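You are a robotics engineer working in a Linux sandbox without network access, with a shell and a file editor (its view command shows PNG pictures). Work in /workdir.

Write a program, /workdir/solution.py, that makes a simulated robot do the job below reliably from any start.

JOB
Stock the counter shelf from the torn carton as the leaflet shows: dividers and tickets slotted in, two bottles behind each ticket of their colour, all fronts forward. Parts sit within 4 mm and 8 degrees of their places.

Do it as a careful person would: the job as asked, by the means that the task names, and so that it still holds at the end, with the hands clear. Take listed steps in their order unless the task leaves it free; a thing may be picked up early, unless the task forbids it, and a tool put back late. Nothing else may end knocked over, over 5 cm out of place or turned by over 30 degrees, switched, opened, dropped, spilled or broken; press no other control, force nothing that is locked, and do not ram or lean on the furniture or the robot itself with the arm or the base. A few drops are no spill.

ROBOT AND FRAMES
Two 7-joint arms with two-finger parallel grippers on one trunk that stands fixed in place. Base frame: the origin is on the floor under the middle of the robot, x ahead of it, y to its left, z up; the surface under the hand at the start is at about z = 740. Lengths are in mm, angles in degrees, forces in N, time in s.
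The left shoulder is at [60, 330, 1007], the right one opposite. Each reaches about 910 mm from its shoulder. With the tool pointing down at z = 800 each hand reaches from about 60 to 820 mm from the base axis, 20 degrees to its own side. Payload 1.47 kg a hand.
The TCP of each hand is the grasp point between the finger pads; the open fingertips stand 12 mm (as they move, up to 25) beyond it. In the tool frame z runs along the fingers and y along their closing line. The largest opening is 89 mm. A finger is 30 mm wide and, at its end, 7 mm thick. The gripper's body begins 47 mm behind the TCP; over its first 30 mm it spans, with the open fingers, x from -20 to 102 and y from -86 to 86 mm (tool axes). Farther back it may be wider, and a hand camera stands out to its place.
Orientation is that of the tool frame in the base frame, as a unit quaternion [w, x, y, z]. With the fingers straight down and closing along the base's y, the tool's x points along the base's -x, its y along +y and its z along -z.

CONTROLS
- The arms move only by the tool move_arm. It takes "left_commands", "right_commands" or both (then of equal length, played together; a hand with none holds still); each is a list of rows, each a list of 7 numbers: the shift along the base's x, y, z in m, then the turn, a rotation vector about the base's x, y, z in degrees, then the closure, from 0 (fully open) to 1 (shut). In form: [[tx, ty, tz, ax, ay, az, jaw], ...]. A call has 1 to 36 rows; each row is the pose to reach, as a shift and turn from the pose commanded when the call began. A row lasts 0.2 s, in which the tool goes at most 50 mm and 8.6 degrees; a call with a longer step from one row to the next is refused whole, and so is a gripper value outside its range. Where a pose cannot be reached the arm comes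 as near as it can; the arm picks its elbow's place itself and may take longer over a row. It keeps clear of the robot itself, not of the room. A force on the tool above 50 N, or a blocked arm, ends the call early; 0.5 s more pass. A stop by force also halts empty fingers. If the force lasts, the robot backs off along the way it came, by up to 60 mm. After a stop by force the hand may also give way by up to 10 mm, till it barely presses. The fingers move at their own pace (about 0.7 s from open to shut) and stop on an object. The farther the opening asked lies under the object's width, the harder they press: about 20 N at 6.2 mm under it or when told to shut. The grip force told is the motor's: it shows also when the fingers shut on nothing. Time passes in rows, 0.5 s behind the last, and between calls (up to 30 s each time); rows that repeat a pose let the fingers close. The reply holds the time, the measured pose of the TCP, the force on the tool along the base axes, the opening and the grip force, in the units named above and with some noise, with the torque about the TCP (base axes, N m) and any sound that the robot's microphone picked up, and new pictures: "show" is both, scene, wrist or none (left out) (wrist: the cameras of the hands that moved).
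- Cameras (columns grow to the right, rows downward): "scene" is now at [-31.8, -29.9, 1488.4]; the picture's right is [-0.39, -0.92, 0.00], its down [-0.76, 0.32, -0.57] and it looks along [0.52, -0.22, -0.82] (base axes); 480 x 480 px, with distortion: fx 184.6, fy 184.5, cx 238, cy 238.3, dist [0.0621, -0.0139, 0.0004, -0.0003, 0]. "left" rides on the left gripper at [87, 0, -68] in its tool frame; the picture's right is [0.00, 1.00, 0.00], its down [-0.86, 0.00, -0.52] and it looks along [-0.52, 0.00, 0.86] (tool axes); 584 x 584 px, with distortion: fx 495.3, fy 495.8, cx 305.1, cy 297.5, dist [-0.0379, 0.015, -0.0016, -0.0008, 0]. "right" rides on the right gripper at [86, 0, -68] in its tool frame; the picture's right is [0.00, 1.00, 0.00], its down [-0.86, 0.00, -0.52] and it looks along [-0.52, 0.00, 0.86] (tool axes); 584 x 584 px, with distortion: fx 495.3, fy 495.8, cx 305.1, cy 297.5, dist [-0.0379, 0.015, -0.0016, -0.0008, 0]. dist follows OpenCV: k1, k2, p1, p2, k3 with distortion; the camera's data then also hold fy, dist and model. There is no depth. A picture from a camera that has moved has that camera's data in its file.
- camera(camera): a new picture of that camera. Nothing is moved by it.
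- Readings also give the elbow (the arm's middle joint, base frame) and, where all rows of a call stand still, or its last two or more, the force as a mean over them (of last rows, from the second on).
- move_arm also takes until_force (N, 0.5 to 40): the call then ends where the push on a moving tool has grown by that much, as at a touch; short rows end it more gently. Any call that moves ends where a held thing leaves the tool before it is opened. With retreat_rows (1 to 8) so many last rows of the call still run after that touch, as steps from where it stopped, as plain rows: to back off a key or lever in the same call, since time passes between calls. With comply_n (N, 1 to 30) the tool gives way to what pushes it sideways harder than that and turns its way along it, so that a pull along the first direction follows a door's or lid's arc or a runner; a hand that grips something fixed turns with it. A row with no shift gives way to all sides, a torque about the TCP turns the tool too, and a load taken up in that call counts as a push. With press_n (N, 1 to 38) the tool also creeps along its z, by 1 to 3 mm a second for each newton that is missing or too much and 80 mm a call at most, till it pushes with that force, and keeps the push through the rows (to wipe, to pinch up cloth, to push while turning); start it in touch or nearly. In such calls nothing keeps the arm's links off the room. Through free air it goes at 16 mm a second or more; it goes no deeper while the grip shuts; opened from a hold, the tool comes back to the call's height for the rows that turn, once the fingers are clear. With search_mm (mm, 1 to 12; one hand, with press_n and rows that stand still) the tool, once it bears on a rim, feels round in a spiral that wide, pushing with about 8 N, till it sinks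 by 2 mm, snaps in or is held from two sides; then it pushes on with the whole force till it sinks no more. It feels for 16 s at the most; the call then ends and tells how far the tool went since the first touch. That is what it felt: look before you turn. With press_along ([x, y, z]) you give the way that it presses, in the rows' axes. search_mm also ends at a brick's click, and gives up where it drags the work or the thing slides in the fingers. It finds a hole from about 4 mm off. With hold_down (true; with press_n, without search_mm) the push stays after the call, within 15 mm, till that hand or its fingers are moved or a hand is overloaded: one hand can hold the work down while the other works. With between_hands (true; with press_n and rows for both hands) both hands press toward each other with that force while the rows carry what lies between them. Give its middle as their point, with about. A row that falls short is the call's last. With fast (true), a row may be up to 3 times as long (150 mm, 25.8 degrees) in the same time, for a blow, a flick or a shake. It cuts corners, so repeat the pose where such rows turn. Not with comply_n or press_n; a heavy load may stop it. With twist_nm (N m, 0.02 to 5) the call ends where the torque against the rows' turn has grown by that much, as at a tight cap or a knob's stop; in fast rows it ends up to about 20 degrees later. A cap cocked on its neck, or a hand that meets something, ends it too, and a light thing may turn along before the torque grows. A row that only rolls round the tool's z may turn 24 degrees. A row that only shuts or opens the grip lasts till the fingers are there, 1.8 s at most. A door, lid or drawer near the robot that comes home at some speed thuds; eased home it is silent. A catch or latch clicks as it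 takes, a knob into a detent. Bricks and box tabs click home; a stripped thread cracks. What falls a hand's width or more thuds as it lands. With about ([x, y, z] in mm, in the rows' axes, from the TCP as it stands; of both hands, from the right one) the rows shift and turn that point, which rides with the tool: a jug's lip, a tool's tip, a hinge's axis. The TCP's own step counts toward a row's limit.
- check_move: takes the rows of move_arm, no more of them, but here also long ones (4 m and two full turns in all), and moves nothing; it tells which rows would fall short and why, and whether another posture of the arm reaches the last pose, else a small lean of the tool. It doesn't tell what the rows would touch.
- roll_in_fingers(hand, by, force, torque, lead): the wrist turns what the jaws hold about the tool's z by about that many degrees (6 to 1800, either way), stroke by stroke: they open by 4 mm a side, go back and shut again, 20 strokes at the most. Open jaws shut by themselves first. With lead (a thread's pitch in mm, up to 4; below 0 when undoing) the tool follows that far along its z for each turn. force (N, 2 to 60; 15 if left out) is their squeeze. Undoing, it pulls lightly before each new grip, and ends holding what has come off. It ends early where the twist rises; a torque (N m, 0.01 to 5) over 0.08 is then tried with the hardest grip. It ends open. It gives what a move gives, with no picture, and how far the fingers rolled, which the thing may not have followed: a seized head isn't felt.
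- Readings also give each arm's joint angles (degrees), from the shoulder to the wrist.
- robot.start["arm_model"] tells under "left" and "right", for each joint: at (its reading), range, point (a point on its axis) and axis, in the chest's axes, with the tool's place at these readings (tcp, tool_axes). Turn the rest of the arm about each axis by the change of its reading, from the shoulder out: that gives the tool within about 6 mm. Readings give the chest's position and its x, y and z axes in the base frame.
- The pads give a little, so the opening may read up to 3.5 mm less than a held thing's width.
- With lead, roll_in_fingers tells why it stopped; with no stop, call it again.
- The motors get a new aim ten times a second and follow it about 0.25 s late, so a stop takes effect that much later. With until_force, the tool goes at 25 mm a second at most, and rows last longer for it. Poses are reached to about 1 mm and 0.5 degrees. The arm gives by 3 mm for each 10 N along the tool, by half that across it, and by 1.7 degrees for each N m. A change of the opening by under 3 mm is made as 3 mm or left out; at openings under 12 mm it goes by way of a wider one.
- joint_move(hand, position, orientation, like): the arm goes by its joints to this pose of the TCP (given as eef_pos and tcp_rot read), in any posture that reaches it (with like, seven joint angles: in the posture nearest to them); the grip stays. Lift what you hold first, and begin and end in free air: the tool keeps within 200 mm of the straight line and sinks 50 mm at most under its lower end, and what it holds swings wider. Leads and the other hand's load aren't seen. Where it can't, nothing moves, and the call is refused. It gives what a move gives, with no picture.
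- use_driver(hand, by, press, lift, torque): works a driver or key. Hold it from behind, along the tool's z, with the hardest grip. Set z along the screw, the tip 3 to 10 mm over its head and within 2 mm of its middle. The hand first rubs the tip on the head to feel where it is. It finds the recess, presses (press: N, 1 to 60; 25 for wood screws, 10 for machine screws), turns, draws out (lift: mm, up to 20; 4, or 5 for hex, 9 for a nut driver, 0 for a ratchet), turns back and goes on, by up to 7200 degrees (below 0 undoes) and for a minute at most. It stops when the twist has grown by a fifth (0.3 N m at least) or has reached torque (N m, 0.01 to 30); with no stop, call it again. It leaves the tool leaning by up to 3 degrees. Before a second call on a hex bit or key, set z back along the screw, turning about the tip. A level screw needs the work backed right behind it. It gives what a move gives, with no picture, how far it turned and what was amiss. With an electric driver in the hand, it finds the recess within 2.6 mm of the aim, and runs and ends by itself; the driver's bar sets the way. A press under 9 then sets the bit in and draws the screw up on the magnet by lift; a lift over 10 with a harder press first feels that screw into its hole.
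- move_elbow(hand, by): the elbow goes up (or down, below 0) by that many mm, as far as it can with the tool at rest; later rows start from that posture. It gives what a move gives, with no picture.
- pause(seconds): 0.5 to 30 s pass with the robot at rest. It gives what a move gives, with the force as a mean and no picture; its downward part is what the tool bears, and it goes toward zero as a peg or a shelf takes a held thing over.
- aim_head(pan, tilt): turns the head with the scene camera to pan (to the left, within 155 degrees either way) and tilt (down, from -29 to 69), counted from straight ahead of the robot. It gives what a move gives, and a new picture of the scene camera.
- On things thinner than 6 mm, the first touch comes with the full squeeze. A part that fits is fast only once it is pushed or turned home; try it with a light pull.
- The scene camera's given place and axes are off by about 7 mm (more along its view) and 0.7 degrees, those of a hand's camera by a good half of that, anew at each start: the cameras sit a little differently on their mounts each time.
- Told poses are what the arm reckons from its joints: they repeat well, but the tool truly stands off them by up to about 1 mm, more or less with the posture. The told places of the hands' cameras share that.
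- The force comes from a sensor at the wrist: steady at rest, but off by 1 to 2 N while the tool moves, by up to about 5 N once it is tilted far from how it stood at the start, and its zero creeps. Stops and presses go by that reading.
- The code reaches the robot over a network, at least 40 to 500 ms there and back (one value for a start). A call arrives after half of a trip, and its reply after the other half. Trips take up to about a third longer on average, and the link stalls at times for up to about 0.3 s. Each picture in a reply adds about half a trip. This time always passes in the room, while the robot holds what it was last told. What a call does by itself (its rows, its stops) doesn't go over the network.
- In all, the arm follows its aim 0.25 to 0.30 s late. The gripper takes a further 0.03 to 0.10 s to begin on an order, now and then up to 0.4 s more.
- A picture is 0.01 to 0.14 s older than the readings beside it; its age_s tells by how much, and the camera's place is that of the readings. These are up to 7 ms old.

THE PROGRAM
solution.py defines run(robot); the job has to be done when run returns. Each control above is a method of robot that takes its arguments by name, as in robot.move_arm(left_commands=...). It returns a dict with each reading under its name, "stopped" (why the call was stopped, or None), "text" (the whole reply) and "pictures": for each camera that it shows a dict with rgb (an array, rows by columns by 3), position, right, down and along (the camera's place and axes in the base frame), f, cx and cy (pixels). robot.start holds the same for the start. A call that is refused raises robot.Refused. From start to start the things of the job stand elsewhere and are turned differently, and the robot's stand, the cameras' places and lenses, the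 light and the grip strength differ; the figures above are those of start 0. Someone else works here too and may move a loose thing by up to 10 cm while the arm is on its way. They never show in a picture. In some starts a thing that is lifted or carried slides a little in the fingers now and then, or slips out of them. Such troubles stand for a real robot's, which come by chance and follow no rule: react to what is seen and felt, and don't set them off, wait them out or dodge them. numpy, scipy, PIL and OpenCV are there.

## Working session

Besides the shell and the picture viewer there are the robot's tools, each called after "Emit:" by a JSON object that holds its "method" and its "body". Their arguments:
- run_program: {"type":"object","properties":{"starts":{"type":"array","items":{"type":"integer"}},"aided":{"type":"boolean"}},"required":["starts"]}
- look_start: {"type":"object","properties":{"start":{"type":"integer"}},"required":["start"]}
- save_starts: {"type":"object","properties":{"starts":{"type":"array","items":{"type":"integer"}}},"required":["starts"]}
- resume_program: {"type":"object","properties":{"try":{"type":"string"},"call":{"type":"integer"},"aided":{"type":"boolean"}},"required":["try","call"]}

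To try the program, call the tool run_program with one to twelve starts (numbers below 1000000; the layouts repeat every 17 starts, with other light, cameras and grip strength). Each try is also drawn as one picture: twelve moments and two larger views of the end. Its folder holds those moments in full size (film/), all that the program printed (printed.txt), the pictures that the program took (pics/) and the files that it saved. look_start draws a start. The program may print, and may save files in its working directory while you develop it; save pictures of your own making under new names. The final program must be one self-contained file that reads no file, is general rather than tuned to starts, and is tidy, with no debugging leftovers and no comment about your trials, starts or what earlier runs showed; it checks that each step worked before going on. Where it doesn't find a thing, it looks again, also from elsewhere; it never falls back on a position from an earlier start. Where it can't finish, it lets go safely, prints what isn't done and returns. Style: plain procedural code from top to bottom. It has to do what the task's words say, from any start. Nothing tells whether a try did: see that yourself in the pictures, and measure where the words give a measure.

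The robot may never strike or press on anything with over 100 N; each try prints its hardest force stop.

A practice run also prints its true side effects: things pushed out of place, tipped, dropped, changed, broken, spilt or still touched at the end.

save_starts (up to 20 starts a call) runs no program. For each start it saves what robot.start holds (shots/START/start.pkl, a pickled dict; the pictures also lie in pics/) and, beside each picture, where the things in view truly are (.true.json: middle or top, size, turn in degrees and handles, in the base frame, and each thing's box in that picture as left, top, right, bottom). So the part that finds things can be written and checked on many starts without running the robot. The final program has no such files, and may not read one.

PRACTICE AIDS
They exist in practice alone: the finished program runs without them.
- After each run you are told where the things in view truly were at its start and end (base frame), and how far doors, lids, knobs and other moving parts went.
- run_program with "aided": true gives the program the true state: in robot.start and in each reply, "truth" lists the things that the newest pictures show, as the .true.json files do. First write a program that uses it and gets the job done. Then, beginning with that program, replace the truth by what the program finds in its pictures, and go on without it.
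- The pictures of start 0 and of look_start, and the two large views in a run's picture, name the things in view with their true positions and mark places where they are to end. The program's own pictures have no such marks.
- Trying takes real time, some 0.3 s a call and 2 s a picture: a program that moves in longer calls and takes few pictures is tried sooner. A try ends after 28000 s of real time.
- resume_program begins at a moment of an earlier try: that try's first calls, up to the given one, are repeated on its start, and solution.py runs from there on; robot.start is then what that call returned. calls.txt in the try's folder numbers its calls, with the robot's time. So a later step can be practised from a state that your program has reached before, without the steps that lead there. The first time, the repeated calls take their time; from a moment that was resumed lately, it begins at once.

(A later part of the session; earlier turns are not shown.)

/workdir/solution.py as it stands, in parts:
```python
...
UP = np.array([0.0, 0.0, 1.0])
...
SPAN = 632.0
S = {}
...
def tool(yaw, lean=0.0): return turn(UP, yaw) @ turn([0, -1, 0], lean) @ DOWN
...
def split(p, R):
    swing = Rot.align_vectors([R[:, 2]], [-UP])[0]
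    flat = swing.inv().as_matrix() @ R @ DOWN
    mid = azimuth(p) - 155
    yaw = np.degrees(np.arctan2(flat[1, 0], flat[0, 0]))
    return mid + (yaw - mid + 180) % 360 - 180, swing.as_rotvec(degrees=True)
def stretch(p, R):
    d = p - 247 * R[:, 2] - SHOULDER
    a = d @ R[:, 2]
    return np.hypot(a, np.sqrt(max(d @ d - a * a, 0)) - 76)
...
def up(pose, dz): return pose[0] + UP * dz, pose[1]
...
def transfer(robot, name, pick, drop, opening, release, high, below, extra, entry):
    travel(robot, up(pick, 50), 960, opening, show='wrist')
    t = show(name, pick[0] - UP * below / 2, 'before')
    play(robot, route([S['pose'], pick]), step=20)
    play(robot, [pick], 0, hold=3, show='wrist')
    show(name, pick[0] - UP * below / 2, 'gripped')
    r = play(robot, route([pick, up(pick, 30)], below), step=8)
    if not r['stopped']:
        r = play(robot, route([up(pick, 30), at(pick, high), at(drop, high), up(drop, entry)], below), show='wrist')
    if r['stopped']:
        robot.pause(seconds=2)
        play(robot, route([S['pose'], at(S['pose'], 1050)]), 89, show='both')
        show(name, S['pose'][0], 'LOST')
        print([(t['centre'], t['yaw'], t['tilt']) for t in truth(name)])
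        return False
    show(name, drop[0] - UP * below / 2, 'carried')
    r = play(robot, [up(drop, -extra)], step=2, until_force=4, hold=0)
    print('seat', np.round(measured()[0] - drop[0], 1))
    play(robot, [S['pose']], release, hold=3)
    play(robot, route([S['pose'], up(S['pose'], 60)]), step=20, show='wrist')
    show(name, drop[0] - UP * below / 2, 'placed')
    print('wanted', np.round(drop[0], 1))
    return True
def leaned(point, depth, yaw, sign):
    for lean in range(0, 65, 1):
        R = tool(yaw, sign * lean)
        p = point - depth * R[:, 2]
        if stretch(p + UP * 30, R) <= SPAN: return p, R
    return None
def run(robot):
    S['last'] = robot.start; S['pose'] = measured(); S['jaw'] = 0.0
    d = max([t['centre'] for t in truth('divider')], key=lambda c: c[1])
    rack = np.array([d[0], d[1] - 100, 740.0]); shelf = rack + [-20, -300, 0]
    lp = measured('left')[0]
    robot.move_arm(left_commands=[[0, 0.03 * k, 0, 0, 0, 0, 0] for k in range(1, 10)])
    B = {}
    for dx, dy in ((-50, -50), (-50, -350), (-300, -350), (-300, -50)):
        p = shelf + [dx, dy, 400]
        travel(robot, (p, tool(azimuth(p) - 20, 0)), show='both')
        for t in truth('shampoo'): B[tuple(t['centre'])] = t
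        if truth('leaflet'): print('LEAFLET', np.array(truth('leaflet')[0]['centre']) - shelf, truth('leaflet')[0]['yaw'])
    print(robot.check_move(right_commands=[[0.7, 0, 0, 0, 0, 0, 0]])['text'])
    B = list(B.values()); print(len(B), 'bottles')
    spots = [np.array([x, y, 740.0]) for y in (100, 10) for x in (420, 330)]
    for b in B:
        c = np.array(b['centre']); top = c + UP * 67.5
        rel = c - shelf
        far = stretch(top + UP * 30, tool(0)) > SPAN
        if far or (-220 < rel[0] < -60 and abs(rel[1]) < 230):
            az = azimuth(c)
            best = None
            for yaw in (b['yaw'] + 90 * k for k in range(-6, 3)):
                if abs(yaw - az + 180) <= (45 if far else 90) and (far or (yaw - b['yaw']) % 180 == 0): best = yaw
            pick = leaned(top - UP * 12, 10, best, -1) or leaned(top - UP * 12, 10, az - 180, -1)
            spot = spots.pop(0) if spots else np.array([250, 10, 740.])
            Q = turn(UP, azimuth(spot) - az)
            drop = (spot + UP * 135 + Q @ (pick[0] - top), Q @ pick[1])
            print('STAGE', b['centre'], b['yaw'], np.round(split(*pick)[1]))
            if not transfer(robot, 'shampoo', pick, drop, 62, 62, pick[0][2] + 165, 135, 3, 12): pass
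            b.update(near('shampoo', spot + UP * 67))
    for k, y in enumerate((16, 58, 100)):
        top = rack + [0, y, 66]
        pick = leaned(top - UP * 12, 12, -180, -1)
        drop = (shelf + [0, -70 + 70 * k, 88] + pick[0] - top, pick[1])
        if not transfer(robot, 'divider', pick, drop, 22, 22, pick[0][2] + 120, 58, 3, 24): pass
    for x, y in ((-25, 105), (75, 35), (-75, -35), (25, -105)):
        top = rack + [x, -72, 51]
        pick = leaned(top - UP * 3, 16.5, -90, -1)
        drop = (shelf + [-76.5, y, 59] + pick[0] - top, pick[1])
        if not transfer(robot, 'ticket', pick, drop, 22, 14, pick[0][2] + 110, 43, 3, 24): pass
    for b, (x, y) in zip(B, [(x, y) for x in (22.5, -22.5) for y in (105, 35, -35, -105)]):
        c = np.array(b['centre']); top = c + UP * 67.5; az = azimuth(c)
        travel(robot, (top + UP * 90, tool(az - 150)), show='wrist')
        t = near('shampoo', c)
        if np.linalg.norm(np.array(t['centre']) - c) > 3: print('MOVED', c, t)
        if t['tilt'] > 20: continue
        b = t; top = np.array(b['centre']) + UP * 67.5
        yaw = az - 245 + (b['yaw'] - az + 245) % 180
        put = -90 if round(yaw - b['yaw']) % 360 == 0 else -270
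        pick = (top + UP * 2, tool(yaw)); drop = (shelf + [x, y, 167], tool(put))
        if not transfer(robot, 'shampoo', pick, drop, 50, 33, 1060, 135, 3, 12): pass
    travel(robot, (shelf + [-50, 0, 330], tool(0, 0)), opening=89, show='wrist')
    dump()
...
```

```bash
cd /workdir; for s in 7 1 2 3; do echo "== $s"; grep -v '^$' runs/007_start$s/printed.txt | grep -E "stopped|LOST|MOVED|LEAF|heard|STAGE" | sed -E "s/; the commanded pose is now the measured one//g; s/\['?heard/heard/; s/'stopped in.*//; s/ T\[.*el[0-9.]+//" | cut -c1-260; done; grep -v '^$' runs/007_start2/printed.txt | grep -E "^(gripped|carried|seat|placed)" | cut -c1-100 | head -60
```

```text
== 7
STAGE [847.0, -424.0, 807.0] -81.0 [  4. -24.   0.]
  t37.6 [418.3  96.3 869.1] err [0.7 0.2 2.9] w38.9 g27.7 F[-0.1, 0.5, 0.5] stopped in row 8 (right hand): the force on the tool changed by as much as was asked; the commanded pose now lies on the row's line, as far along as the tool got ["stopped in row 8 (ri
STAGE [802.0, -24.0, 807.0] -90.0 [  0. -28.   0.]
  t59.1 [326.2  97.3 868.8] err [0.  0.  2.9] w38.9 g27.9 F[-0.3, 0.0, -0.3] stopped in row 8 (right hand): the force on the tool changed by as much as was asked; the commanded pose now lies on the row's line, as far along as the tool got ["stopped in row 8 (r
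STAGE [426.0, -205.0, 807.0] 99.0 [0. 0. 0.]
  t79.4 [420.  10. 870.] err [-0.6  0.1  2.5] w26.9 g27.9 F[-0.5, -0.1, 0.2] stopped in row 8 (right hand): the force on the tool changed by as much as was asked; the commanded pose now lies on the row's line, as far along as the tool got ["stopped in row 8 (r
STAGE [508.0, -219.0, 807.0] -116.0 [0. 0. 0.]
STAGE [714.0, -551.0, 812.0] 175.0 [0. 0. 0.]
  t123.1 [250.  10. 870.] err [-0.1 -0.1  5.4] w26.5 g26.6 F[-0.1, 0.4, 0.3] stopped in row 8 (right hand): the force on the tool changed by as much as was asked; the commanded pose now lies on the row's line, as far along as the tool got ["stopped in row 8 (r
STAGE [728.0, -137.0, 807.0] 155.0 [-0. -1.  0.]
  t141.7 [249.8   9.9 885. ] err [ -0.7  -0.6 122.6] w26.9 g28.0 F[0.0, -0.2, 0.2] stopped in row 21 (right hand): the force on the tool passed its limit at 50 N (the readings are from after the stop) ['stops so far: 1, the hardest at 50 N', 
LOST shampoo [249.0, 9.0, 942.0] -159.0 0 in tool [ -1.2   0.5 108.2]
  t163.3 [ 611.5 -220.   824.5] err [ 0.3 -0.6 14.2] w3.9 g25.3 F[-0.5, -0.3, -0.7] stopped in row 9 (right hand): the force on the tool changed by as much as was asked; the commanded pose now lies on the row's line, as far along as the tool got ['stops so far
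  t183.6 [ 609.4 -150.   823.6] err [-0.3  0.3 15.9] w3.9 g25.7 F[-0.1, -0.3, -0.8] stopped in row 8 (right hand): the force on the tool changed by as much as was asked; the commanded pose now lies on the row's line, as far along as the tool got ['stops so far
  t203.3 [606.5 -80.  821.5] err [ 0.5 -0.1 17.1] w3.9 g24.8 F[-0.1, -0.5, -0.4] stopped in row 8 (right hand): the force on the tool changed by as much as was asked; the commanded pose now lies on the row's line, as far along as the tool got ['stops so far: 1
  t224.4 [538.5 -45.  809.5] err [0.4 0.8 6.7] w3.9 g26.2 F[-0.3, 0.2, 0.1] stopped in row 12 (right hand): the force on the tool changed by as much as was asked; the commanded pose now lies on the row's line, as far along as the tool got ['stops so far: 1, th
  t243.9 [ 538.5 -123.5  807.1] err [ 0.  -0.   9.5] w3.9 g25.7 F[0.1, -0.2, 0.8] stopped in row 12 (right hand): the force on the tool changed by as much as was asked; the commanded pose now lies on the row's line, as far along as the tool got ['stops so far:
  t256.1 [560.   78.  834.5] err [-1.  -0.2 -0.1] w0.0 g22.7 F[-0.3, 0.2, 0.2] stopped in row 5 (right hand): the held thing left the tool ['stops so far: 1, the hardest at 50 N', 
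LOST ticket [560.0, 77.0, 769.0] -89.0 0 in tool [ -5.9  -4.6 281. ]
  t277.7 [ 538.5 -257.6  809.3] err [ 0.2 -0.3  6.7] w3.9 g25.9 F[-0.7, -0.4, 0.6] stopped in row 13 (right hand): the force on the tool changed by as much as was asked; the commanded pose now lies on the row's line, as far along as the tool got ['stops so far
  t327.2 [ 637.5 -115.   904. ] err [0.1 0.4 3.3] w26.5 g28.1 F[-0.1, -0.3, 0.4] stopped in row 8 (right hand): the force on the tool changed by as much as was asked; the commanded pose now lies on the row's line, as far along as the tool got ['stops so far: 1
  t351.6 [ 637.5 -185.   904. ] err [-0.4 -0.1  2.1] w26.5 g28.1 F[-0.3, 0.5, 0.2] stopped in row 8 (right hand): the force on the tool changed by as much as was asked; the commanded pose now lies on the row's line, as far along as the tool got ['stops so far:
  t377.5 [ 637.5 -255.   904. ] err [ 0.  -0.2  8.6] w26.5 g27.8 F[-0.5, 0.0, -0.1] stopped in row 7 (right hand): the force on the tool changed by as much as was asked; the commanded pose now lies on the row's line, as far along as the tool got ['stops so far
  t405.4 [592.5 -45.  904. ] err [ 0.2 -0.1  1.9] w26.5 g27.9 F[-0.3, -0.3, 0.4] stopped in row 8 (right hand): the force on the tool changed by as much as was asked; the commanded pose now lies on the row's line, as far along as the tool got ['stops so far: 1
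  t430.0 [ 592.5 -115.   904. ] err [0.  0.1 2.5] w26.5 g27.4 F[0.1, -0.3, 0.3] stopped in row 8 (right hand): the force on the tool changed by as much as was asked; the commanded pose now lies on the row's line, as far along as the tool got ['stops so far: 1,
  t437.2 [249.   10.  964.5] err [-0.6  0.5  0.3] w32.9 g0.0 F[-0.1, 0.2, 0.1]  heard: thud', 'stops so far: 1, the hardest at 50 N']
  t439.4 [249.   10.  927.5] err [-0.8  0.4  0.4] w49.9 g0.1 F[-0.5, 0.3, -0.1]  heard: thud, thud', 'stops so far: 1, the hardest at 50 N']
  t448.7 [ 592.5 -185.   919. ] err [-38.1  21.8 141.6] w0.0 g22.2 F[-0.1, 0.1, -0.3] stopped in row 15 (right hand): the held thing left the tool heard: thud', 'stops so far: 1, the hardest at 50 N', 
LOST shampoo [592.0, -116.0, 837.0] -90.0 0 in tool [ 48.8  35.6 212.9]
MOVED [249.  10. 807.] {'name': 'travel shampoo', 'centre': [593.0, -43.0, 837.0], 'size': [54.0, 32.0, 135.0], 'yaw': -90.0, 'tilt': 0, 'foot_top_z': [770.0, 905.0]}
  t471.2 [ 592.5 -255.   904. ] err [-0.3  0.  17.5] w26.0 g27.6 F[-0.2, 0.4, 0.4] stopped in row 3 (right hand): the force on the tool changed by as much as was asked; the commanded pose now lies on the row's line, as far along as the tool got ['stops so far:
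== 1
STAGE [503.0, -425.0, 808.0] 31.0 [0. 0. 0.]
  t33.6 [420. 100. 870.] err [0.3 0.  3.3] w26.7 g20.7 F[0.2, 0.1, 0.4] stopped in row 8 (right hand): the force on the tool changed by as much as was asked; the commanded pose now lies on the row's line, as far along as the tool got ["stopped in row 8 (right 
STAGE [834.0, -491.0, 807.0] -31.0 [-12. -21.   0.]
  t57.9 [326.8  97.5 869.1] err [0.1 0.3 2.9] w28.1 g20.9 F[-0.1, -0.1, -0.4] stopped in row 8 (right hand): the force on the tool changed by as much as was asked; the commanded pose now lies on the row's line, as far along as the tool got ["stopped in row 8 (
  t78.8 [ 565. -320.  825.] err [-0.3  0.5  2.8] w4.1 g18.8 F[0.4, 1.0, 0.2] stopped in row 14 (right hand): the force on the tool changed by as much as was asked; the commanded pose now lies on the row's line, as far along as the tool got ["stopped in row 14 
  t99.8 [ 565. -250.  825.] err [-0.2  0.6  2.3] w4.1 g18.0 F[0.9, 2.2, 0.6] stopped in row 14 (right hand): the force on the tool changed by as much as was asked; the commanded pose now lies on the row's line, as far along as the tool got ["stopped in row 14 
  t119.7 [ 564.4 -180.   825. ] err [ 0.   0.3 14.3] w4.1 g19.0 F[1.0, 2.2, -1.2] stopped in row 9 (right hand): the force on the tool changed by as much as was asked; the commanded pose now lies on the row's line, as far along as the tool got ["stopped in row
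  t139.1 [ 488.5 -145.   809.5] err [ 0.2 -1.6  8.2] w4.1 g19.0 F[0.0, 0.1, 0.4] stopped in row 12 (right hand): the force on the tool changed by as much as was asked; the commanded pose now lies on the row's line, as far along as the tool got ["stopped in row
  t158.4 [ 488.5 -215.   809.5] err [ 0.  -0.3  6.7] w4.1 g18.7 F[0.3, -0.5, 0.0] stopped in row 13 (right hand): the force on the tool changed by as much as was asked; the commanded pose now lies on the row's line, as far along as the tool got ["stopped in ro
  t177.3 [ 488.5 -285.   809.5] err [0.3 0.8 7.1] w4.1 g18.6 F[0.3, -0.4, 0.5] stopped in row 13 (right hand): the force on the tool changed by as much as was asked; the commanded pose now lies on the row's line, as far along as the tool got ["stopped in row 1
  t197.2 [ 488.5 -355.   809.5] err [ 0.  -0.5  6.6] w4.1 g19.0 F[0.9, -0.1, 0.0] stopped in row 12 (right hand): the force on the tool changed by as much as was asked; the commanded pose now lies on the row's line, as far along as the tool got ["stopped in ro
  t220.9 [ 587.5 -145.   904. ] err [0.1 0.1 2.5] w26.4 g20.7 F[0.3, -0.4, 0.2] stopped in row 8 (right hand): the force on the tool changed by as much as was asked; the commanded pose now lies on the row's line, as far along as the tool got ["stopped in row 8
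  t245.2 [ 587.5 -215.   904. ] err [-0.2 -0.1  2.8] w26.4 g21.0 F[0.5, -0.1, 0.1] stopped in row 8 (right hand): the force on the tool changed by as much as was asked; the commanded pose now lies on the row's line, as far along as the tool got ["stopped in ro
  t272.3 [ 587.5 -285.   904. ] err [-0.3 -0.4  2.8] w26.4 g21.1 F[0.1, 0.3, 0.2] stopped in row 8 (right hand): the force on the tool changed by as much as was asked; the commanded pose now lies on the row's line, as far along as the tool got ["stopped in row
  t297.6 [ 587.5 -355.   904. ] err [0.  0.4 2.1] w26.4 g21.0 F[0.3, -0.6, 0.1] stopped in row 8 (right hand): the force on the tool changed by as much as was asked; the commanded pose now lies on the row's line, as far along as the tool got ["stopped in row 8
  t324.4 [ 542.5 -145.   904. ] err [ 0.8 -0.1  2.8] w26.4 g20.9 F[-0.2, -0.5, 0.5] stopped in row 8 (right hand): the force on the tool changed by as much as was asked; the commanded pose now lies on the row's line, as far along as the tool got ["stopped in r
  t352.4 [ 542.5 -215.   904. ] err [-0.4 -0.5  2.9] w26.4 g20.7 F[0.2, -0.4, -0.3] stopped in row 8 (right hand): the force on the tool changed by as much as was asked; the commanded pose now lies on the row's line, as far along as the tool got ["stopped in r
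  t373.1 [ 542.5 -285.   904. ] err [0.3 0.6 2.3] w26.4 g20.9 F[0.2, -0.1, 0.6] stopped in row 8 (right hand): the force on the tool changed by as much as was asked; the commanded pose now lies on the row's line, as far along as the tool got ["stopped in row 8
  t394.1 [ 542.5 -355.   904. ] err [-0.1 -0.9  2.8] w26.4 g21.1 F[0.2, -0.7, 0.2] stopped in row 8 (right hand): the force on the tool changed by as much as was asked; the commanded pose now lies on the row's line, as far along as the tool got ["stopped in ro
== 2
STAGE [791.0, -373.0, 807.0] 86.0 [-1. -9.  0.]
  t38.1 [419.   98.8 869.9] err [ 0.  -0.   2.4] w38.5 g26.8 F[-0.1, -0.3, 0.4] stopped in row 8 (right hand): the force on the tool changed by as much as was asked; the commanded pose now lies on the row's line, as far along as the tool got ["stopped in row 8
STAGE [715.0, -584.0, 812.0] 56.0 [-2. -2.  0.]
  t63.4 [329.6  99.6 870. ] err [ 1.6  3.4 24.7] w35.3 g26.6 F[-0.2, 0.0, 0.8] stopped in row 3 (right hand): the force on the tool changed by as much as was asked; the commanded pose now lies on the row's line, as far along as the tool got ["stopped in row 3 
STAGE [575.0, -801.0, 807.0] -151.0 [-2. -1.  0.]
  t86.4 [419.7   9.9 885. ] err [ 16.8 -96.2 152.5] w0.0 g20.7 F[0.1, -0.2, 0.0] stopped in row 25 (right hand): the held thing left the tool heard: thud', 
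LOST shampoo [420.0, 100.0, 807.0] 139.0 0 in tool [  26.4 -185.8  242.6]
STAGE [807.0, -600.0, 807.0] -94.0 [ -2. -24.   0.]
  t112.5 [328.4   6.2 869.1] err [ 0.1 -0.   2.3] w49.7 g26.7 F[-0.3, 0.2, 0.5] stopped in row 8 (right hand): the force on the tool changed by as much as was asked; the commanded pose now lies on the row's line, as far along as the tool got ["stopped in row 8
  t129.3 [ 615. -370.  852.] err [ 12.9 253.3  74.2] w0.0 g21.6 F[-0.1, 0.4, 0.2] stopped in row 7 (right hand): the held thing left the tool heard: thud', 
LOST divider [637.0, -19.0, 760.0] -90.0 70 in tool [  8.1 -96.2 290.2]
  t152.7 [ 615. -300.  825.] err [0.3 0.  3.1] w3.8 g24.1 F[-0.2, 0.1, 0.3] stopped in row 14 (right hand): the force on the tool changed by as much as was asked; the commanded pose now lies on the row's line, as far along as the tool got ["stopped in row 14 (
  t175.2 [ 614.2 -230.   825. ] err [-0.1  0.8  3. ] w3.8 g24.7 F[-0.3, 0.0, 0.7] stopped in row 14 (right hand): the force on the tool changed by as much as was asked; the commanded pose now lies on the row's line, as far along as the tool got ["stopped in ro
  t196.6 [ 538.5 -195.   809.5] err [ 0.1 -0.3  6.9] w3.8 g24.7 F[-0.3, 0.4, 0.3] stopped in row 13 (right hand): the force on the tool changed by as much as was asked; the commanded pose now lies on the row's line, as far along as the tool got ["stopped in ro
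  t217.8 [ 538.5 -265.   809.5] err [0.1 0.1 6.8] w3.8 g24.9 F[-0.2, 0.2, 0.4] stopped in row 13 (right hand): the force on the tool changed by as much as was asked; the commanded pose now lies on the row's line, as far along as the tool got ["stopped in row 1
  t238.6 [ 538.5 -335.   809.5] err [-0.1 -0.5  7.2] w3.8 g25.0 F[-0.2, 0.2, 0.3] stopped in row 13 (right hand): the force on the tool changed by as much as was asked; the commanded pose now lies on the row's line, as far along as the tool got ["stopped in ro
  t260.5 [ 538.5 -405.   809.5] err [0.4 0.5 6.6] w3.8 g24.8 F[-0.1, 0.7, 0.6] stopped in row 12 (right hand): the force on the tool changed by as much as was asked; the commanded pose now lies on the row's line, as far along as the tool got ["stopped in row 1
  t280.5 [ 637.5 -195.  1060. ] err [-218.2  294.2  -28.3] w0.0 g20.4 F[-0.4, 0.3, -0.4] stopped in row 5 (right hand): the held thing left the tool [
LOST shampoo [419.0, 102.0, 807.0] 143.0 0 in tool [  2.9   1.3 243.1]
  t307.9 [ 637.5 -265.   904. ] err [-0.1  0.   2.8] w26.2 g27.0 F[0.1, 0.4, -0.1] stopped in row 8 (right hand): the force on the tool changed by as much as was asked; the commanded pose now lies on the row's line, as far along as the tool got ["stopped in ro
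  t340.1 [ 637.5 -335.   904. ] err [ 0.3 -0.1  2.8] w26.2 g26.8 F[-0.2, 0.3, 0.2] stopped in row 8 (right hand): the force on the tool changed by as much as was asked; the commanded pose now lies on the row's line, as far along as the tool got ["stopped in ro
  t365.5 [ 637.5 -405.   904. ] err [-0.2  0.   2.6] w26.2 g27.0 F[-0.3, 0.4, 0.0] stopped in row 8 (right hand): the force on the tool changed by as much as was asked; the commanded pose now lies on the row's line, as far along as the tool got ["stopped in ro
  t392.7 [ 592.5 -195.   904. ] err [0.3 0.7 2.4] w26.2 g26.8 F[-0.4, 0.5, 0.0] stopped in row 8 (right hand): the force on the tool changed by as much as was asked; the commanded pose now lies on the row's line, as far along as the tool got ["stopped in row 8
  t422.7 [ 592.5 -265.   904. ] err [-0.3 -0.7  2.7] w26.2 g26.9 F[-0.8, 0.1, -0.3] stopped in row 8 (right hand): the force on the tool changed by as much as was asked; the commanded pose now lies on the row's line, as far along as the tool got ["stopped in r
  t448.7 [ 592.5 -335.   904. ] err [0.3 0.1 2.9] w26.2 g26.8 F[-0.4, 0.2, -0.6] stopped in row 8 (right hand): the force on the tool changed by as much as was asked; the commanded pose now lies on the row's line, as far along as the tool got ["stopped in row 
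  t477.5 [ 592.5 -405.   904. ] err [-0.3  0.2  2.1] w26.2 g26.8 F[-0.7, 0.2, -0.1] stopped in row 8 (right hand): the force on the tool changed by as much as was asked; the commanded pose now lies on the row's line, as far along as the tool got ["stopped in r
== 3
STAGE [821.0, -508.0, 807.0] -74.0 [  6. -22.   0.]
  t38.3 [419.3  96.2 869.2] err [-0.8 -0.3  2.3] w38.8 g28.0 F[-0.3, 0.6, -0.2] stopped in row 8 (right hand): the force on the tool changed by as much as was asked; the commanded pose now lies on the row's line, as far along as the tool got ["stopped in row 8
STAGE [676.0, -647.0, 812.0] 79.0 [-0. -1.  0.]
  t64.2 [330.   99.8 870. ] err [0.8 0.3 3.2] w38.4 g27.5 F[-0.2, 0.3, -0.3] stopped in row 8 (right hand): the force on the tool changed by as much as was asked; the commanded pose now lies on the row's line, as far along as the tool got ["stopped in row 8 (r
  t86.2 [ 565. -320.  825.] err [ 0.5 -0.2  3.5] w4.1 g25.2 F[-0.3, 0.0, 0.4] stopped in row 14 (right hand): the force on the tool changed by as much as was asked; the commanded pose now lies on the row's line, as far along as the tool got ["stopped in row 14
  t108.4 [ 565. -250.  825.] err [-0.6  0.   2.8] w4.1 g25.6 F[-0.5, 0.3, 0.4] stopped in row 14 (right hand): the force on the tool changed by as much as was asked; the commanded pose now lies on the row's line, as far along as the tool got ["stopped in row 1
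  t131.1 [ 564.4 -180.   825. ] err [0.5 0.4 3.2] w4.1 g25.3 F[-0.3, 0.3, 0.5] stopped in row 14 (right hand): the force on the tool changed by as much as was asked; the commanded pose now lies on the row's line, as far along as the tool got ["stopped in row 1
  t152.0 [ 488.5 -145.   809.5] err [ 0.3 -0.2  6.2] w4.1 g25.5 F[0.9, 0.2, 0.6] stopped in row 13 (right hand): the force on the tool changed by as much as was asked; the commanded pose now lies on the row's line, as far along as the tool got ["stopped in row
  t172.4 [ 488.5 -215.   809.5] err [ 0.  -0.3  7.1] w4.1 g25.4 F[0.8, 0.2, 1.0] stopped in row 13 (right hand): the force on the tool changed by as much as was asked; the commanded pose now lies on the row's line, as far along as the tool got ["stopped in row
  t192.6 [ 488.5 -285.   809.5] err [0.2 0.  7.1] w4.1 g26.0 F[2.5, -0.4, 0.5] stopped in row 13 (right hand): the force on the tool changed by as much as was asked; the commanded pose now lies on the row's line, as far along as the tool got ["stopped in row 1
  t213.7 [ 488.5 -355.   809.5] err [ 0.   0.5 10.1] w4.1 g25.7 F[2.3, -0.7, 0.2] stopped in row 11 (right hand): the force on the tool changed by as much as was asked; the commanded pose now lies on the row's line, as far along as the tool got ["stopped in ro
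  t238.5 [ 587.5 -145.   904. ] err [-0.6 -0.6  2.3] w26.5 g27.9 F[-0.2, 0.2, 0.3] stopped in row 8 (right hand): the force on the tool changed by as much as was asked; the commanded pose now lies on the row's line, as far along as the tool got ["stopped in ro
  t264.0 [ 587.5 -215.   904. ] err [-0.7  0.3  2.6] w26.5 g27.8 F[-0.4, 0.0, 0.4] stopped in row 8 (right hand): the force on the tool changed by as much as was asked; the commanded pose now lies on the row's line, as far along as the tool got ["stopped in ro
  t292.1 [ 587.5 -285.   904. ] err [ 0.3 -0.5  2.2] w26.5 g28.4 F[-0.2, 0.1, 0.3] stopped in row 8 (right hand): the force on the tool changed by as much as was asked; the commanded pose now lies on the row's line, as far along as the tool got ["stopped in ro
  t318.5 [ 587.5 -355.   904. ] err [ 0.1 -0.2  2. ] w26.9 g27.5 F[-0.1, 0.1, 0.3] stopped in row 8 (right hand): the force on the tool changed by as much as was asked; the commanded pose now lies on the row's line, as far along as the tool got ["stopped in ro
  t344.3 [ 542.5 -145.   904. ] err [0.4 0.5 2.6] w26.5 g28.0 F[-0.3, -0.1, 0.1] stopped in row 8 (right hand): the force on the tool changed by as much as was asked; the commanded pose now lies on the row's line, as far along as the tool got ["stopped in row 
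  t368.0 [ 542.5 -215.   904. ] err [-0.1  0.   3. ] w26.5 g27.9 F[-0.2, -0.1, -0.1] stopped in row 8 (right hand): the force on the tool changed by as much as was asked; the commanded pose now lies on the row's line, as far along as the tool got ["stopped in 
  t387.5 [ 523.8 -251.  1060. ] err [-1.862e+02  3.363e+02 -1.000e-01] w0.0 g22.8 F[-0.1, -0.1, 0.0] stopped in row 7 (right hand): the held thing left the tool heard: thud', 
LOST shampoo [331.0, 100.0, 807.0] 164.0 0 in tool [ 11.8  10.6 243.6]
  t413.4 [ 542.5 -355.   904. ] err [-0.1  0.3  2.6] w26.5 g27.3 F[0.3, -0.1, -0.5] stopped in row 8 (right hand): the force on the tool changed by as much as was asked; the commanded pose now lies on the row's line, as far along as the tool got ["stopped in r
gripped shampoo [791.0, -373.0, 807.0] 86.0 0 in tool [-8.5  0.6 64.7]
carried shampoo [419.0, 100.0, 820.0] 139.0 0 in tool [-9.1 -0.4 64.2]
seat [ 0.  -0.  -0.6]
placed shampoo [420.0, 100.0, 807.0] 139.0 0 in tool [-18.1   0.4 124.6]
gripped shampoo [715.0, -584.0, 813.0] 56.0 0 in tool [-2.6  0.2 64.2]
carried shampoo [330.0, 102.0, 808.0] 135.0 2 in tool [-7.2  0.2 86.1]
seat [ 1.6  3.4 21.7]
placed shampoo [328.0, 100.0, 807.0] 135.0 0 in tool [ -9.3  -1.1 147.4]
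gripped shampoo [574.0, -801.0, 808.0] -151.0 1 in tool [-2.3 -1.4 64.8]
gripped shampoo [807.0, -600.0, 807.0] -94.0 0 in tool [-22.8   0.3  60. ]
carried shampoo [330.0, 10.0, 820.0] -23.0 1 in tool [-21.9   0.2  60. ]
seat [ 0.1 -0.  -0.7]
placed shampoo [330.0, 9.0, 807.0] -23.0 0 in tool [-47.6   0.5 115.5]
gripped divider [635.0, 16.0, 777.0] -90.0 0 in tool [ 0.2  0.1 29.3]
gripped divider [635.0, 58.0, 777.0] -90.0 0 in tool [-0.1  0.1 29.1]
carried divider [614.0, -300.0, 823.0] -90.0 0 in tool [-0.4  0.2 28.8]
seat [0.3 0.  0.1]
placed divider [615.0, -300.0, 799.0] -90.0 0 in tool [-0.4  0.6 89.3]
gripped divider [635.0, 100.0, 777.0] -90.0 0 in tool [-0.6  0.2 28.7]
carried divider [615.0, -230.0, 823.0] -90.0 0 in tool [-0.7  0.4 28.6]
seat [-0.1  0.8  0. ]
placed divider [615.0, -229.0, 799.0] -90.0 0 in tool [-5.  -1.4 89.1]
gripped ticket [610.0, -74.0, 771.0] -90.0 4 in tool [-1.5  0.7 33.6]
carried ticket [539.0, -197.0, 803.0] -90.0 4 in tool [-1.5  0.7 33.7]
seat [ 0.1 -0.3  3.9]
placed ticket [539.0, -195.0, 781.0] -90.0 0 in tool [-0.   0.9 96. ]
gripped ticket [710.0, -72.0, 770.0] -90.0 1 in tool [ 0.4  0.4 34.4]
carried ticket [538.0, -265.0, 802.0] -90.0 0 in tool [ 0.5 -0.4 34.6]
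seat [0.1 0.1 3.8]
placed ticket [539.0, -264.0, 781.0] -90.0 0 in tool [ 1.7  0.8 95.6]
gripped ticket [559.0, -72.0, 770.0] -90.0 1 in tool [ 0.5 -0.3 34.6]
carried ticket [538.0, -335.0, 801.0] -90.0 1 in tool [ 0.3 -0.1 35.3]
seat [-0.1 -0.5  4.2]
placed ticket [540.0, -335.0, 782.0] -90.0 3 in tool [ 0.1  1.5 94.4]
gripped ticket [660.0, -73.0, 771.0] -90.0 3 in tool [-1.   0.4 33.4]
carried ticket [538.0, -407.0, 802.0] -90.0 3 in tool [-1.8  0.3 34.2]
seat [0.4 0.5 3.6]
placed ticket [539.0, -405.0, 781.0] -90.0 0 in tool [ 0.1  0.9 94.9]
gripped shampoo [420.0, 100.0, 808.0] 139.0 0 in tool [-0.3  0.8 68.5]
gripped shampoo [581.0, -646.0, 812.0] 8.0 0 in tool [ 0.4  0.2 69.8]
carried shampoo [637.0, -265.0, 850.0] -90.0 0 in tool [ 0.1  0.1 69. ]
seat [-0.1  0.  -0.2]
placed shampoo [637.0, -266.0, 837.0] -90.0 0 in tool [  0.6   0.6 129.7]
gripped shampoo [328.0, 100.0, 808.0] 135.0 0 in tool [ 0.4  0.1 68.8]
carried shampoo [638.0, -335.0, 849.0] -90.0 0 in tool [ 0.1 -0.2 69.4]
seat [ 0.3 -0.1 -0.2]
placed shampoo [638.0, -335.0, 837.0] -90.0 0 in tool [ -0.6  -0.7 129.4]
gripped shampoo [459.0, -543.0, 808.0] -95.0 0 in tool [ 0.   0.2 68.4]
carried shampoo [637.0, -405.0, 850.0] -90.0 0 in tool [-0.  -0.3 68.8]
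seat [-0.2  0.  -0.4]
placed shampoo [637.0, -405.0, 837.0] -90.0 0 in tool [  0.6  -0.2 129.7]
gripped shampoo [441.0, -684.0, 808.0] -109.0 0 in tool [ 0.2  0.2 68.3]
carried shampoo [593.0, -194.0, 850.0] -90.0 0 in tool [ 0.4  0.3 69.1]
seat [ 0.3  0.7 -0.6]
placed shampoo [593.0, -194.0, 837.0] -90.0 0 in tool [  0.5   0.8 129.3]
gripped shampoo [419.0, 101.0, 808.0] 143.0 0 in tool [-0.2 -0.2 68.5]
carried shampoo [592.0, -265.0, 849.0] -89.0 0 in tool [-0.3 -0.  69.4]
seat [-0.3 -0.7 -0.3]
placed shampoo [592.0, -265.0, 837.0] -89.0 0 in tool [  0.    0.6 129.5]
gripped shampoo [581.0, -539.0, 813.0] 36.0 0 in tool [ 0.1  0.4 68.9]
```

```bash
cd /workdir; python3 - <<'E'
s=open('solution.py').read()
s=s.replace("leaned(top - UP * 12, 10, best, -1) or leaned(top - UP * 12, 10, az - 180, -1)","leaned(top - UP * 45, 10, best, -1) or leaned(top - UP * 45, 10, az - 180, -1)")
s=s.replace("pick, drop, 62, 62,","pick, drop, 72, 72,").replace("up(pick, 50), 960","up(pick, 75), 960").replace("up(S['pose'], 60)","up(S['pose'], 75)")
s=s.replace("leaned(top - UP * 12, 12, -180, -1)","leaned(top - UP * 27, 12, -180, -1)")
s=s.replace("leaned(top - UP * 3, 16.5, -90, -1)","leaned(top - UP * 12, 16.5, -90, -1)").replace("[-76.5, y, 59]","[-76.5, y, 68]").replace("43, 3, 24","43, 0, 20")
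s=s.replace("pick = (top + UP * 2, tool(yaw)); drop = (shelf + [x, y, 167], tool(put))","pick = (top - UP * 34, tool(yaw)); drop = (shelf + [x - 8 * (x < 0), y, 131], tool(put))").replace("50, 33, 1060","52, 38, 1060")
s=s.replace("spots = [np.array([x, y, 740.0]) for y in (100, 10) for x in (420, 330)]","spots = [np.array([x, y, 740.0]) for y in (170, 70, -30) for x in (420, 320)]")
s=s.replace("if far or (-220 < rel[0] < -60 and abs(rel[1]) < 230)","if far or (-200 < rel[0] < -60 and abs(rel[1]) < 190)").replace("stretch(top + UP * 30, tool(0)) > SPAN","stretch(top, tool(0)) > SPAN")
s=s.replace("    d = max([t","    print('weight', robot.start['right_wrist_force'])\n    d = max([t")
open('solution.py','w').write(s)
E
cat > ev.py <<'E'
import sys,re,glob,numpy as np
for f in sorted(glob.glob(f'runs/{int(sys.argv[1]):03d}_*/printed.txt')):
    print('==',f); g=None; out=[]
    for l in open(f):
        m=re.match(r'(gripped|carried|LOST) (\w+) \[(.*?)\] (\S+) (\S+) in tool \[(.*?)\]',l)
        if m:
            v=np.array(m[6].split(),float)
            if m[1]=='gripped': g=v
            elif m[1]=='carried':
                d=v-g; out.append(m[2][:3]+('' if np.linalg.norm(d)<2.5 else f'{d.round().astype(int).tolist()}t{m[5]}'))
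            else: out.append(f'LOST-{m[2][:3]}({m[3]},t{m[5]})')
        if 'left the tool' in l: out.append('@'+re.search(r'row \d+',l)[0]+'z%d'%(float(re.search(r'\[(.*?)\]',l)[1].split()[2])+float(re.search(r'err \[(.*?)\]',l)[1].split()[2])))
        if l.startswith(('MOVED','LEAF')): out.append(l.strip()[:110])
    print(' '.join(out))
E
```

```text
(no output)
```

Emit:
{"method": "run_program", "body": {"starts": [2,3,4,5], "aided": true}}

```text
start 2: the program crashed; ended at 42 s after 14 calls; force stops 0; side effects: travel pink is still touched; picture: runs/008_start2/film.png
truly, at the start (base frame, mm): shelf divider middle [635.0, 100.0, 777.0], turned -90.0 degrees; shelf divider middle [635.0, 58.0, 777.0], turned -90.0 degrees; shelf divider middle [635.0, 16.0, 777.0], turned -90.0 degrees; shelf ticket middle [610.0, -72.0, 769.0], turned -90.0 degrees; travel shampoo middle [791.0, -373.0, 807.0], turned 86.0 degrees; travel shampoo middle [581.0, -646.0, 812.0], turned 8.0 degrees; shelf ticket middle [710.0, -72.0, 769.0], turned -90.0 degrees; travel shampoo middle [715.0, -584.0, 812.0], turned 56.0 degrees; travel shampoo middle [459.0, -543.0, 807.0], turned -95.0 degrees; shelf ticket middle [560.0, -72.0, 769.0], turned -90.0 degrees; travel shampoo middle [441.0, -684.0, 807.0], turned -109.0 degrees; travel shampoo middle [575.0, -801.0, 807.0], turned -151.0 degrees; shelf ticket middle [660.0, -72.0, 769.0], turned -90.0 degrees; travel shampoo middle [581.0, -539.0, 812.0], turned 36.0 degrees; travel shampoo middle [807.0, -600.0, 807.0], turned -94.0 degrees
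truly, at the end (base frame, mm): shelf divider middle [635.0, 100.0, 777.0], turned -90.0 degrees; shelf divider middle [635.0, 58.0, 777.0], turned -90.0 degrees; shelf divider middle [635.0, 16.0, 777.0], turned -90.0 degrees; shelf ticket middle [610.0, -72.0, 769.0], turned -90.0 degrees; travel shampoo middle [441.0, 140.0, 926.0], turned 140.0 degrees; shelf ticket middle [710.0, -72.0, 769.0], turned -90.0 degrees; travel shampoo middle [459.0, -543.0, 807.0], turned -95.0 degrees; shelf ticket middle [560.0, -72.0, 769.0], turned -90.0 degrees; travel shampoo middle [441.0, -684.0, 807.0], turned -109.0 degrees; travel shampoo middle [575.0, -801.0, 807.0], turned -151.0 degrees; shelf ticket middle [660.0, -72.0, 769.0], turned -90.0 degrees; travel shampoo middle [807.0, -600.0, 807.0], turned -94.0 degrees
  t25.4 [ 789.6 -372.9  839.4] err [-0.2 -0.1 -0.4] w72.1 g0.0 F[0.0, 0.2, 0.0] T[-0.02, -0.01, 0.0] j[158, -63, -141, 53, -38, 66, 15] el1106.0  
  t27.4 [ 789.6 -372.9  839.4] err [-0.1 -0.1  0.4] w49.7 g27.0 F[-0.1, 0.0, -0.1] T[-0.01, -0.02, 0.02] j[159, -62, -141, 53, -38, 66, 15] el1106.0  
gripped shampoo [790.0, -373.0, 807.0] 86.0 0 in tool [-4.1 -0.  32.5]
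  t29.4 [ 789.6 -372.9  869.4] err [-0.1  0.  -0.2] w49.7 g26.6 F[-0.1, 0.0, -1.4] T[-0.01, -0.03, 0.01] j[159, -61, -140, 50, -37, 70, 14] el1112.9  
  t35.0 [419.2 168.9 851.9] err [ 26.6 -38.3 152.3] w49.7 g26.7 F[0.0, -0.2, -1.3] T[0.03, -0.01, -0.01] j[175, -52, -92, 86, -56, 84, 31] el1184.0  ['right hand out of reach, approached as far as the arm can: row 22 (row 22: joint 1 at its end (1 is at the shoulder); short by 12.0 mm and 1.0 degrees)']
carried shampoo [446.0, 131.0, 972.0] 140.0 0 in tool [-4.1 -0.1 31.9]
  t39.8 [434.8 146.4 935. ] err [ 7.  -9.  35.2] w49.7 g26.3 F[0.1, 0.0, -1.0] T[0.0, 0.0, 0.01] j[175, -54, -94, 89, -59, 81, 33] el1174.1  ['right hand out of reach, approached as far as the arm can: row 19 (row 19: joint 1 at its end (1 is at the shoulder); short by 4.0 mm and 0.0 degrees)']
  t41.2 [423.8 162.3 865.7] err [ 16.3 -22.6  92.4] w49.7 g27.6 F[-0.1, 0.0, -1.1] T[0.01, -0.02, 0.01] j[175, -60, -90, 90, -65, 84, 36] el1152.2  ['right hand out of reach, approached as far as the arm can: row 1 (row 1: joint 1 at its end (1 is at the shoulder); short by 26.0 mm and 1.0 degrees)']
Traceback (most recent call last):
  File "solution.py", line 141, in run
    if not transfer(robot, 'shampoo', pick, drop, 72, 72, pick[0][2] + 165, 135, 3, 12): pass
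           ~~~~~~~~^^^^^^^^^^^^^^^^^^^^^^^^^^^^^^^^^^^^^^^^^^^^^^^^^^^^^^^^^^^^^^^^^^^^
  File "solution.py", line 98, in transfer
    r = play(robot, [up(drop, -extra)], step=2, until_force=4, hold=0)
  File "solution.py", line 47, in play
    r = S['last'] = robot.move_arm(right_commands=rows, **opts)
                    ~~~~~~~~~~~~~~^^^^^^^^^^^^^^^^^^^^^^^^^^^^^
Refused: row 1 steps farther than a row can; nothing moved

start 3: the program ran to its end; ended at 417 s after 143 calls; force stops 0; side effects: none; picture: runs/008_start3/film.png
truly, at the start (base frame, mm): shelf divider middle [585.0, 150.0, 777.0], turned -90.0 degrees; shelf divider middle [585.0, 108.0, 777.0], turned -90.0 degrees; shelf divider middle [585.0, 66.0, 777.0], turned -90.0 degrees; shelf ticket middle [560.0, -22.0, 769.0], turned -90.0 degrees; travel shampoo middle [558.0, -586.0, 812.0], turned -175.0 degrees; travel shampoo middle [574.0, -661.0, 812.0], turned -46.0 degrees; shelf ticket middle [660.0, -22.0, 769.0], turned -90.0 degrees; travel shampoo middle [735.0, -220.0, 807.0], turned -45.0 degrees; shelf ticket middle [510.0, -22.0, 769.0], turned -90.0 degrees; travel shampoo middle [383.0, -657.0, 807.0], turned 174.0 degrees; travel shampoo middle [705.0, -398.0, 807.0], turned -82.0 degrees; shelf ticket middle [610.0, -22.0, 769.0], turned -90.0 degrees; travel shampoo middle [676.0, -647.0, 812.0], turned 79.0 degrees; travel shampoo middle [415.0, -547.0, 807.0], turned 176.0 degrees
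truly, at the end (base frame, mm): shelf divider middle [566.0, -180.0, 799.0], turned -90.0 degrees; shelf divider middle [565.0, -250.0, 799.0], turned -90.0 degrees; shelf divider middle [566.0, -320.0, 799.0], turned -90.0 degrees; shelf ticket middle [487.0, -144.0, 781.0], turned -90.0 degrees; travel shampoo middle [587.0, -144.0, 837.0], turned -91.0 degrees; travel shampoo middle [588.0, -215.0, 837.0], turned -89.0 degrees; shelf ticket middle [487.0, -214.0, 781.0], turned -90.0 degrees; travel shampoo middle [588.0, -286.0, 837.0], turned -85.0 degrees; travel shampoo middle [587.0, -355.0, 837.0], turned -90.0 degrees; shelf ticket middle [489.0, -285.0, 781.0], turned -90.0 degrees; travel shampoo middle [534.0, -145.0, 837.0], turned -90.0 degrees; travel shampoo middle [535.0, -215.0, 837.0], turned -89.0 degrees; shelf ticket middle [489.0, -354.0, 781.0], turned -90.0 degrees; travel shampoo middle [534.0, -287.0, 837.0], turned -90.0 degrees; travel shampoo middle [534.0, -354.0, 837.0], turned -90.0 degrees; shelf leaflet middle [886.0, -234.0, 873.0], turned -90.0 degrees

start 4: the program ran to its end; ended at 500 s after 165 calls; force stops 0; side effects: none; picture: runs/008_start4/film.png
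truly, at the start (base frame, mm): shelf divider middle [585.0, 200.0, 777.0], turned -90.0 degrees; shelf divider middle [585.0, 158.0, 777.0], turned -90.0 degrees; shelf divider middle [585.0, 116.0, 777.0], turned -90.0 degrees; shelf ticket middle [560.0, 28.0, 769.0], turned -90.0 degrees; travel shampoo middle [411.0, -323.0, 807.0], turned 106.0 degrees; travel shampoo middle [579.0, -476.0, 812.0], turned 91.0 degrees; shelf ticket middle [660.0, 28.0, 769.0], turned -90.0 degrees; travel shampoo middle [523.0, -550.0, 812.0], turned 71.0 degrees; travel shampoo middle [699.0, -212.0, 807.0], turned 85.0 degrees; shelf ticket middle [510.0, 28.0, 769.0], turned -90.0 degrees; travel shampoo middle [883.0, -465.0, 807.0], turned 66.0 degrees; travel shampoo middle [537.0, -740.0, 807.0], turned 11.0 degrees; shelf ticket middle [610.0, 28.0, 769.0], turned -90.0 degrees; travel shampoo middle [320.0, -242.0, 807.0], turned 174.0 degrees; travel shampoo middle [398.0, -167.0, 807.0], turned 70.0 degrees
truly, at the end (base frame, mm): shelf divider middle [565.0, -130.0, 799.0], turned -90.0 degrees; shelf divider middle [566.0, -200.0, 799.0], turned -90.0 degrees; shelf divider middle [565.0, -270.0, 799.0], turned -90.0 degrees; shelf ticket middle [489.0, -95.0, 781.0], turned -90.0 degrees; travel shampoo middle [588.0, -94.0, 837.0], turned -90.0 degrees; travel shampoo middle [587.0, -166.0, 837.0], turned -90.0 degrees; shelf ticket middle [489.0, -165.0, 781.0], turned -90.0 degrees; travel shampoo middle [588.0, -236.0, 837.0], turned -86.0 degrees; travel shampoo middle [587.0, -305.0, 837.0], turned -90.0 degrees; shelf ticket middle [489.0, -235.0, 781.0], turned -90.0 degrees; travel shampoo middle [536.0, -94.0, 837.0], turned -90.0 degrees;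 travel shampoo middle [535.0, -166.0, 837.0], turned -90.0 degrees; shelf ticket middle [489.0, -305.0, 781.0], turned -90.0 degrees; travel shampoo middle [535.0, -235.0, 837.0], turned -90.0 degrees; travel shampoo middle [534.0, -304.0, 837.0], turned -90.0 degrees; shelf leaflet middle [852.0, -140.0, 873.0], turned -86.0 degrees

start 5: the program ran to its end; ended at 389 s after 150 calls; force stops 1, the hardest at 50 N; side effects: none; picture: runs/008_start5/film.png
truly, at the start (base frame, mm): shelf divider middle [585.0, 150.0, 777.0], turned -90.0 degrees; shelf divider middle [585.0, 108.0, 777.0], turned -90.0 degrees; shelf divider middle [585.0, 66.0, 777.0], turned -90.0 degrees; shelf ticket middle [560.0, -22.0, 769.0], turned -90.0 degrees; travel shampoo middle [714.0, -248.0, 807.0], turned 11.0 degrees; travel shampoo middle [323.0, -622.0, 807.0], turned 172.0 degrees; shelf ticket middle [660.0, -22.0, 769.0], turned -90.0 degrees; travel shampoo middle [543.0, -509.0, 812.0], turned 162.0 degrees; travel shampoo middle [383.0, -330.0, 807.0], turned 179.0 degrees; shelf ticket middle [510.0, -22.0, 769.0], turned -90.0 degrees; travel shampoo middle [594.0, -790.0, 807.0], turned -132.0 degrees; travel shampoo middle [689.0, -606.0, 812.0], turned -35.0 degrees; shelf ticket middle [610.0, -22.0, 769.0], turned -90.0 degrees; travel shampoo middle [411.0, -519.0, 807.0], turned -47.0 degrees; travel shampoo middle [405.0, -446.0, 807.0], turned -174.0 degrees
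truly, at the end (base frame, mm): shelf divider middle [565.0, -180.0, 799.0], turned -90.0 degrees; shelf divider middle [565.0, -250.0, 799.0], turned -90.0 degrees; shelf divider middle [565.0, -320.0, 799.0], turned -90.0 degrees; shelf ticket middle [489.0, -145.0, 781.0], turned -90.0 degrees; travel shampoo middle [587.0, -145.0, 837.0], turned -91.0 degrees; travel shampoo middle [587.0, -215.0, 837.0], turned -90.0 degrees; shelf ticket middle [489.0, -215.0, 781.0], turned -90.0 degrees; travel shampoo middle [587.0, -285.0, 837.0], turned -90.0 degrees; travel shampoo middle [587.0, -355.0, 837.0], turned -90.0 degrees; shelf ticket middle [489.0, -285.0, 781.0], turned -90.0 degrees; travel shampoo middle [535.0, -145.0, 837.0], turned -90.0 degrees; travel shampoo middle [533.0, -209.0, 837.0], turned -90.0 degrees; shelf ticket middle [489.0, -355.0, 781.0], turned -90.0 degrees; travel shampoo middle [536.0, -285.0, 837.0], turned -91.0 degrees; travel shampoo middle [535.0, -355.0, 837.0], turned -90.0 degrees; shelf leaflet middle [891.0, -233.0, 873.0], turned -86.0 degrees
```

```bash
cd /workdir; python3 ev.py 7; python3 ev.py 8
```

```text
== runs/007_start1/printed.txt
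sha sha div div div tic tic tic tic sha sha sha sha sha sha sha sha
== runs/007_start2/printed.txt
sha sha[-5, 0, 22]t2 @row 25z1037 LOST-sha(420.0, 100.0, 807.0,t0) sha @row 7z926 LOST-div(637.0, -19.0, 760.0,t70) div div tic tic tic tic @row 5z1031 LOST-sha(419.0, 102.0, 807.0,t0) sha sha sha sha sha sha sha
== runs/007_start3/printed.txt
sha sha div div div tic tic tic tic[1, -1, 3]t1 sha sha sha sha sha sha @row 7z1059 LOST-sha(331.0, 100.0, 807.0,t0) sha
== runs/007_start7/printed.txt
sha sha sha sha sha[0, 0, 3]t0 LOST-sha(249.0, 9.0, 942.0,t0) div div div tic tic[-2, 1, 2]t1 @row 5z834 LOST-tic(560.0, 77.0, 769.0,t0) tic sha sha sha sha[0, 0, 6]t0 sha sha @row 15z1060 LOST-sha(592.0, -116.0, 837.0,t0) MOVED [249.  10. 807.] {'name': 'travel shampoo', 'centre': [593.0, -43.0, 837.0], 'size': [54.0, 32.0, 135.0] sha[1, 0, 5]t5
== runs/008_start2/printed.txt
sha
== runs/008_start3/printed.txt
sha[-1, 0, 5]t1 div div div tic tic tic tic sha sha sha sha sha sha sha sha
== runs/008_start4/printed.txt
sha[-1, 1, 27]t2 sha sha div div div tic tic[0, 0, 5]t0 tic tic sha sha sha[1, 0, 6]t0 sha sha sha[0, -1, 3]t0 sha[-1, 0, 3]t0 sha
== runs/008_start5/printed.txt
@row 14z1004 LOST-sha(401.0, -73.0, 807.0,t0) sha div div div tic tic[0, 0, 6]t0 tic tic sha sha sha sha sha[0, 0, 5]t0 LOST-sha(533.0, -209.0, 837.0,t0) sha sha
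```

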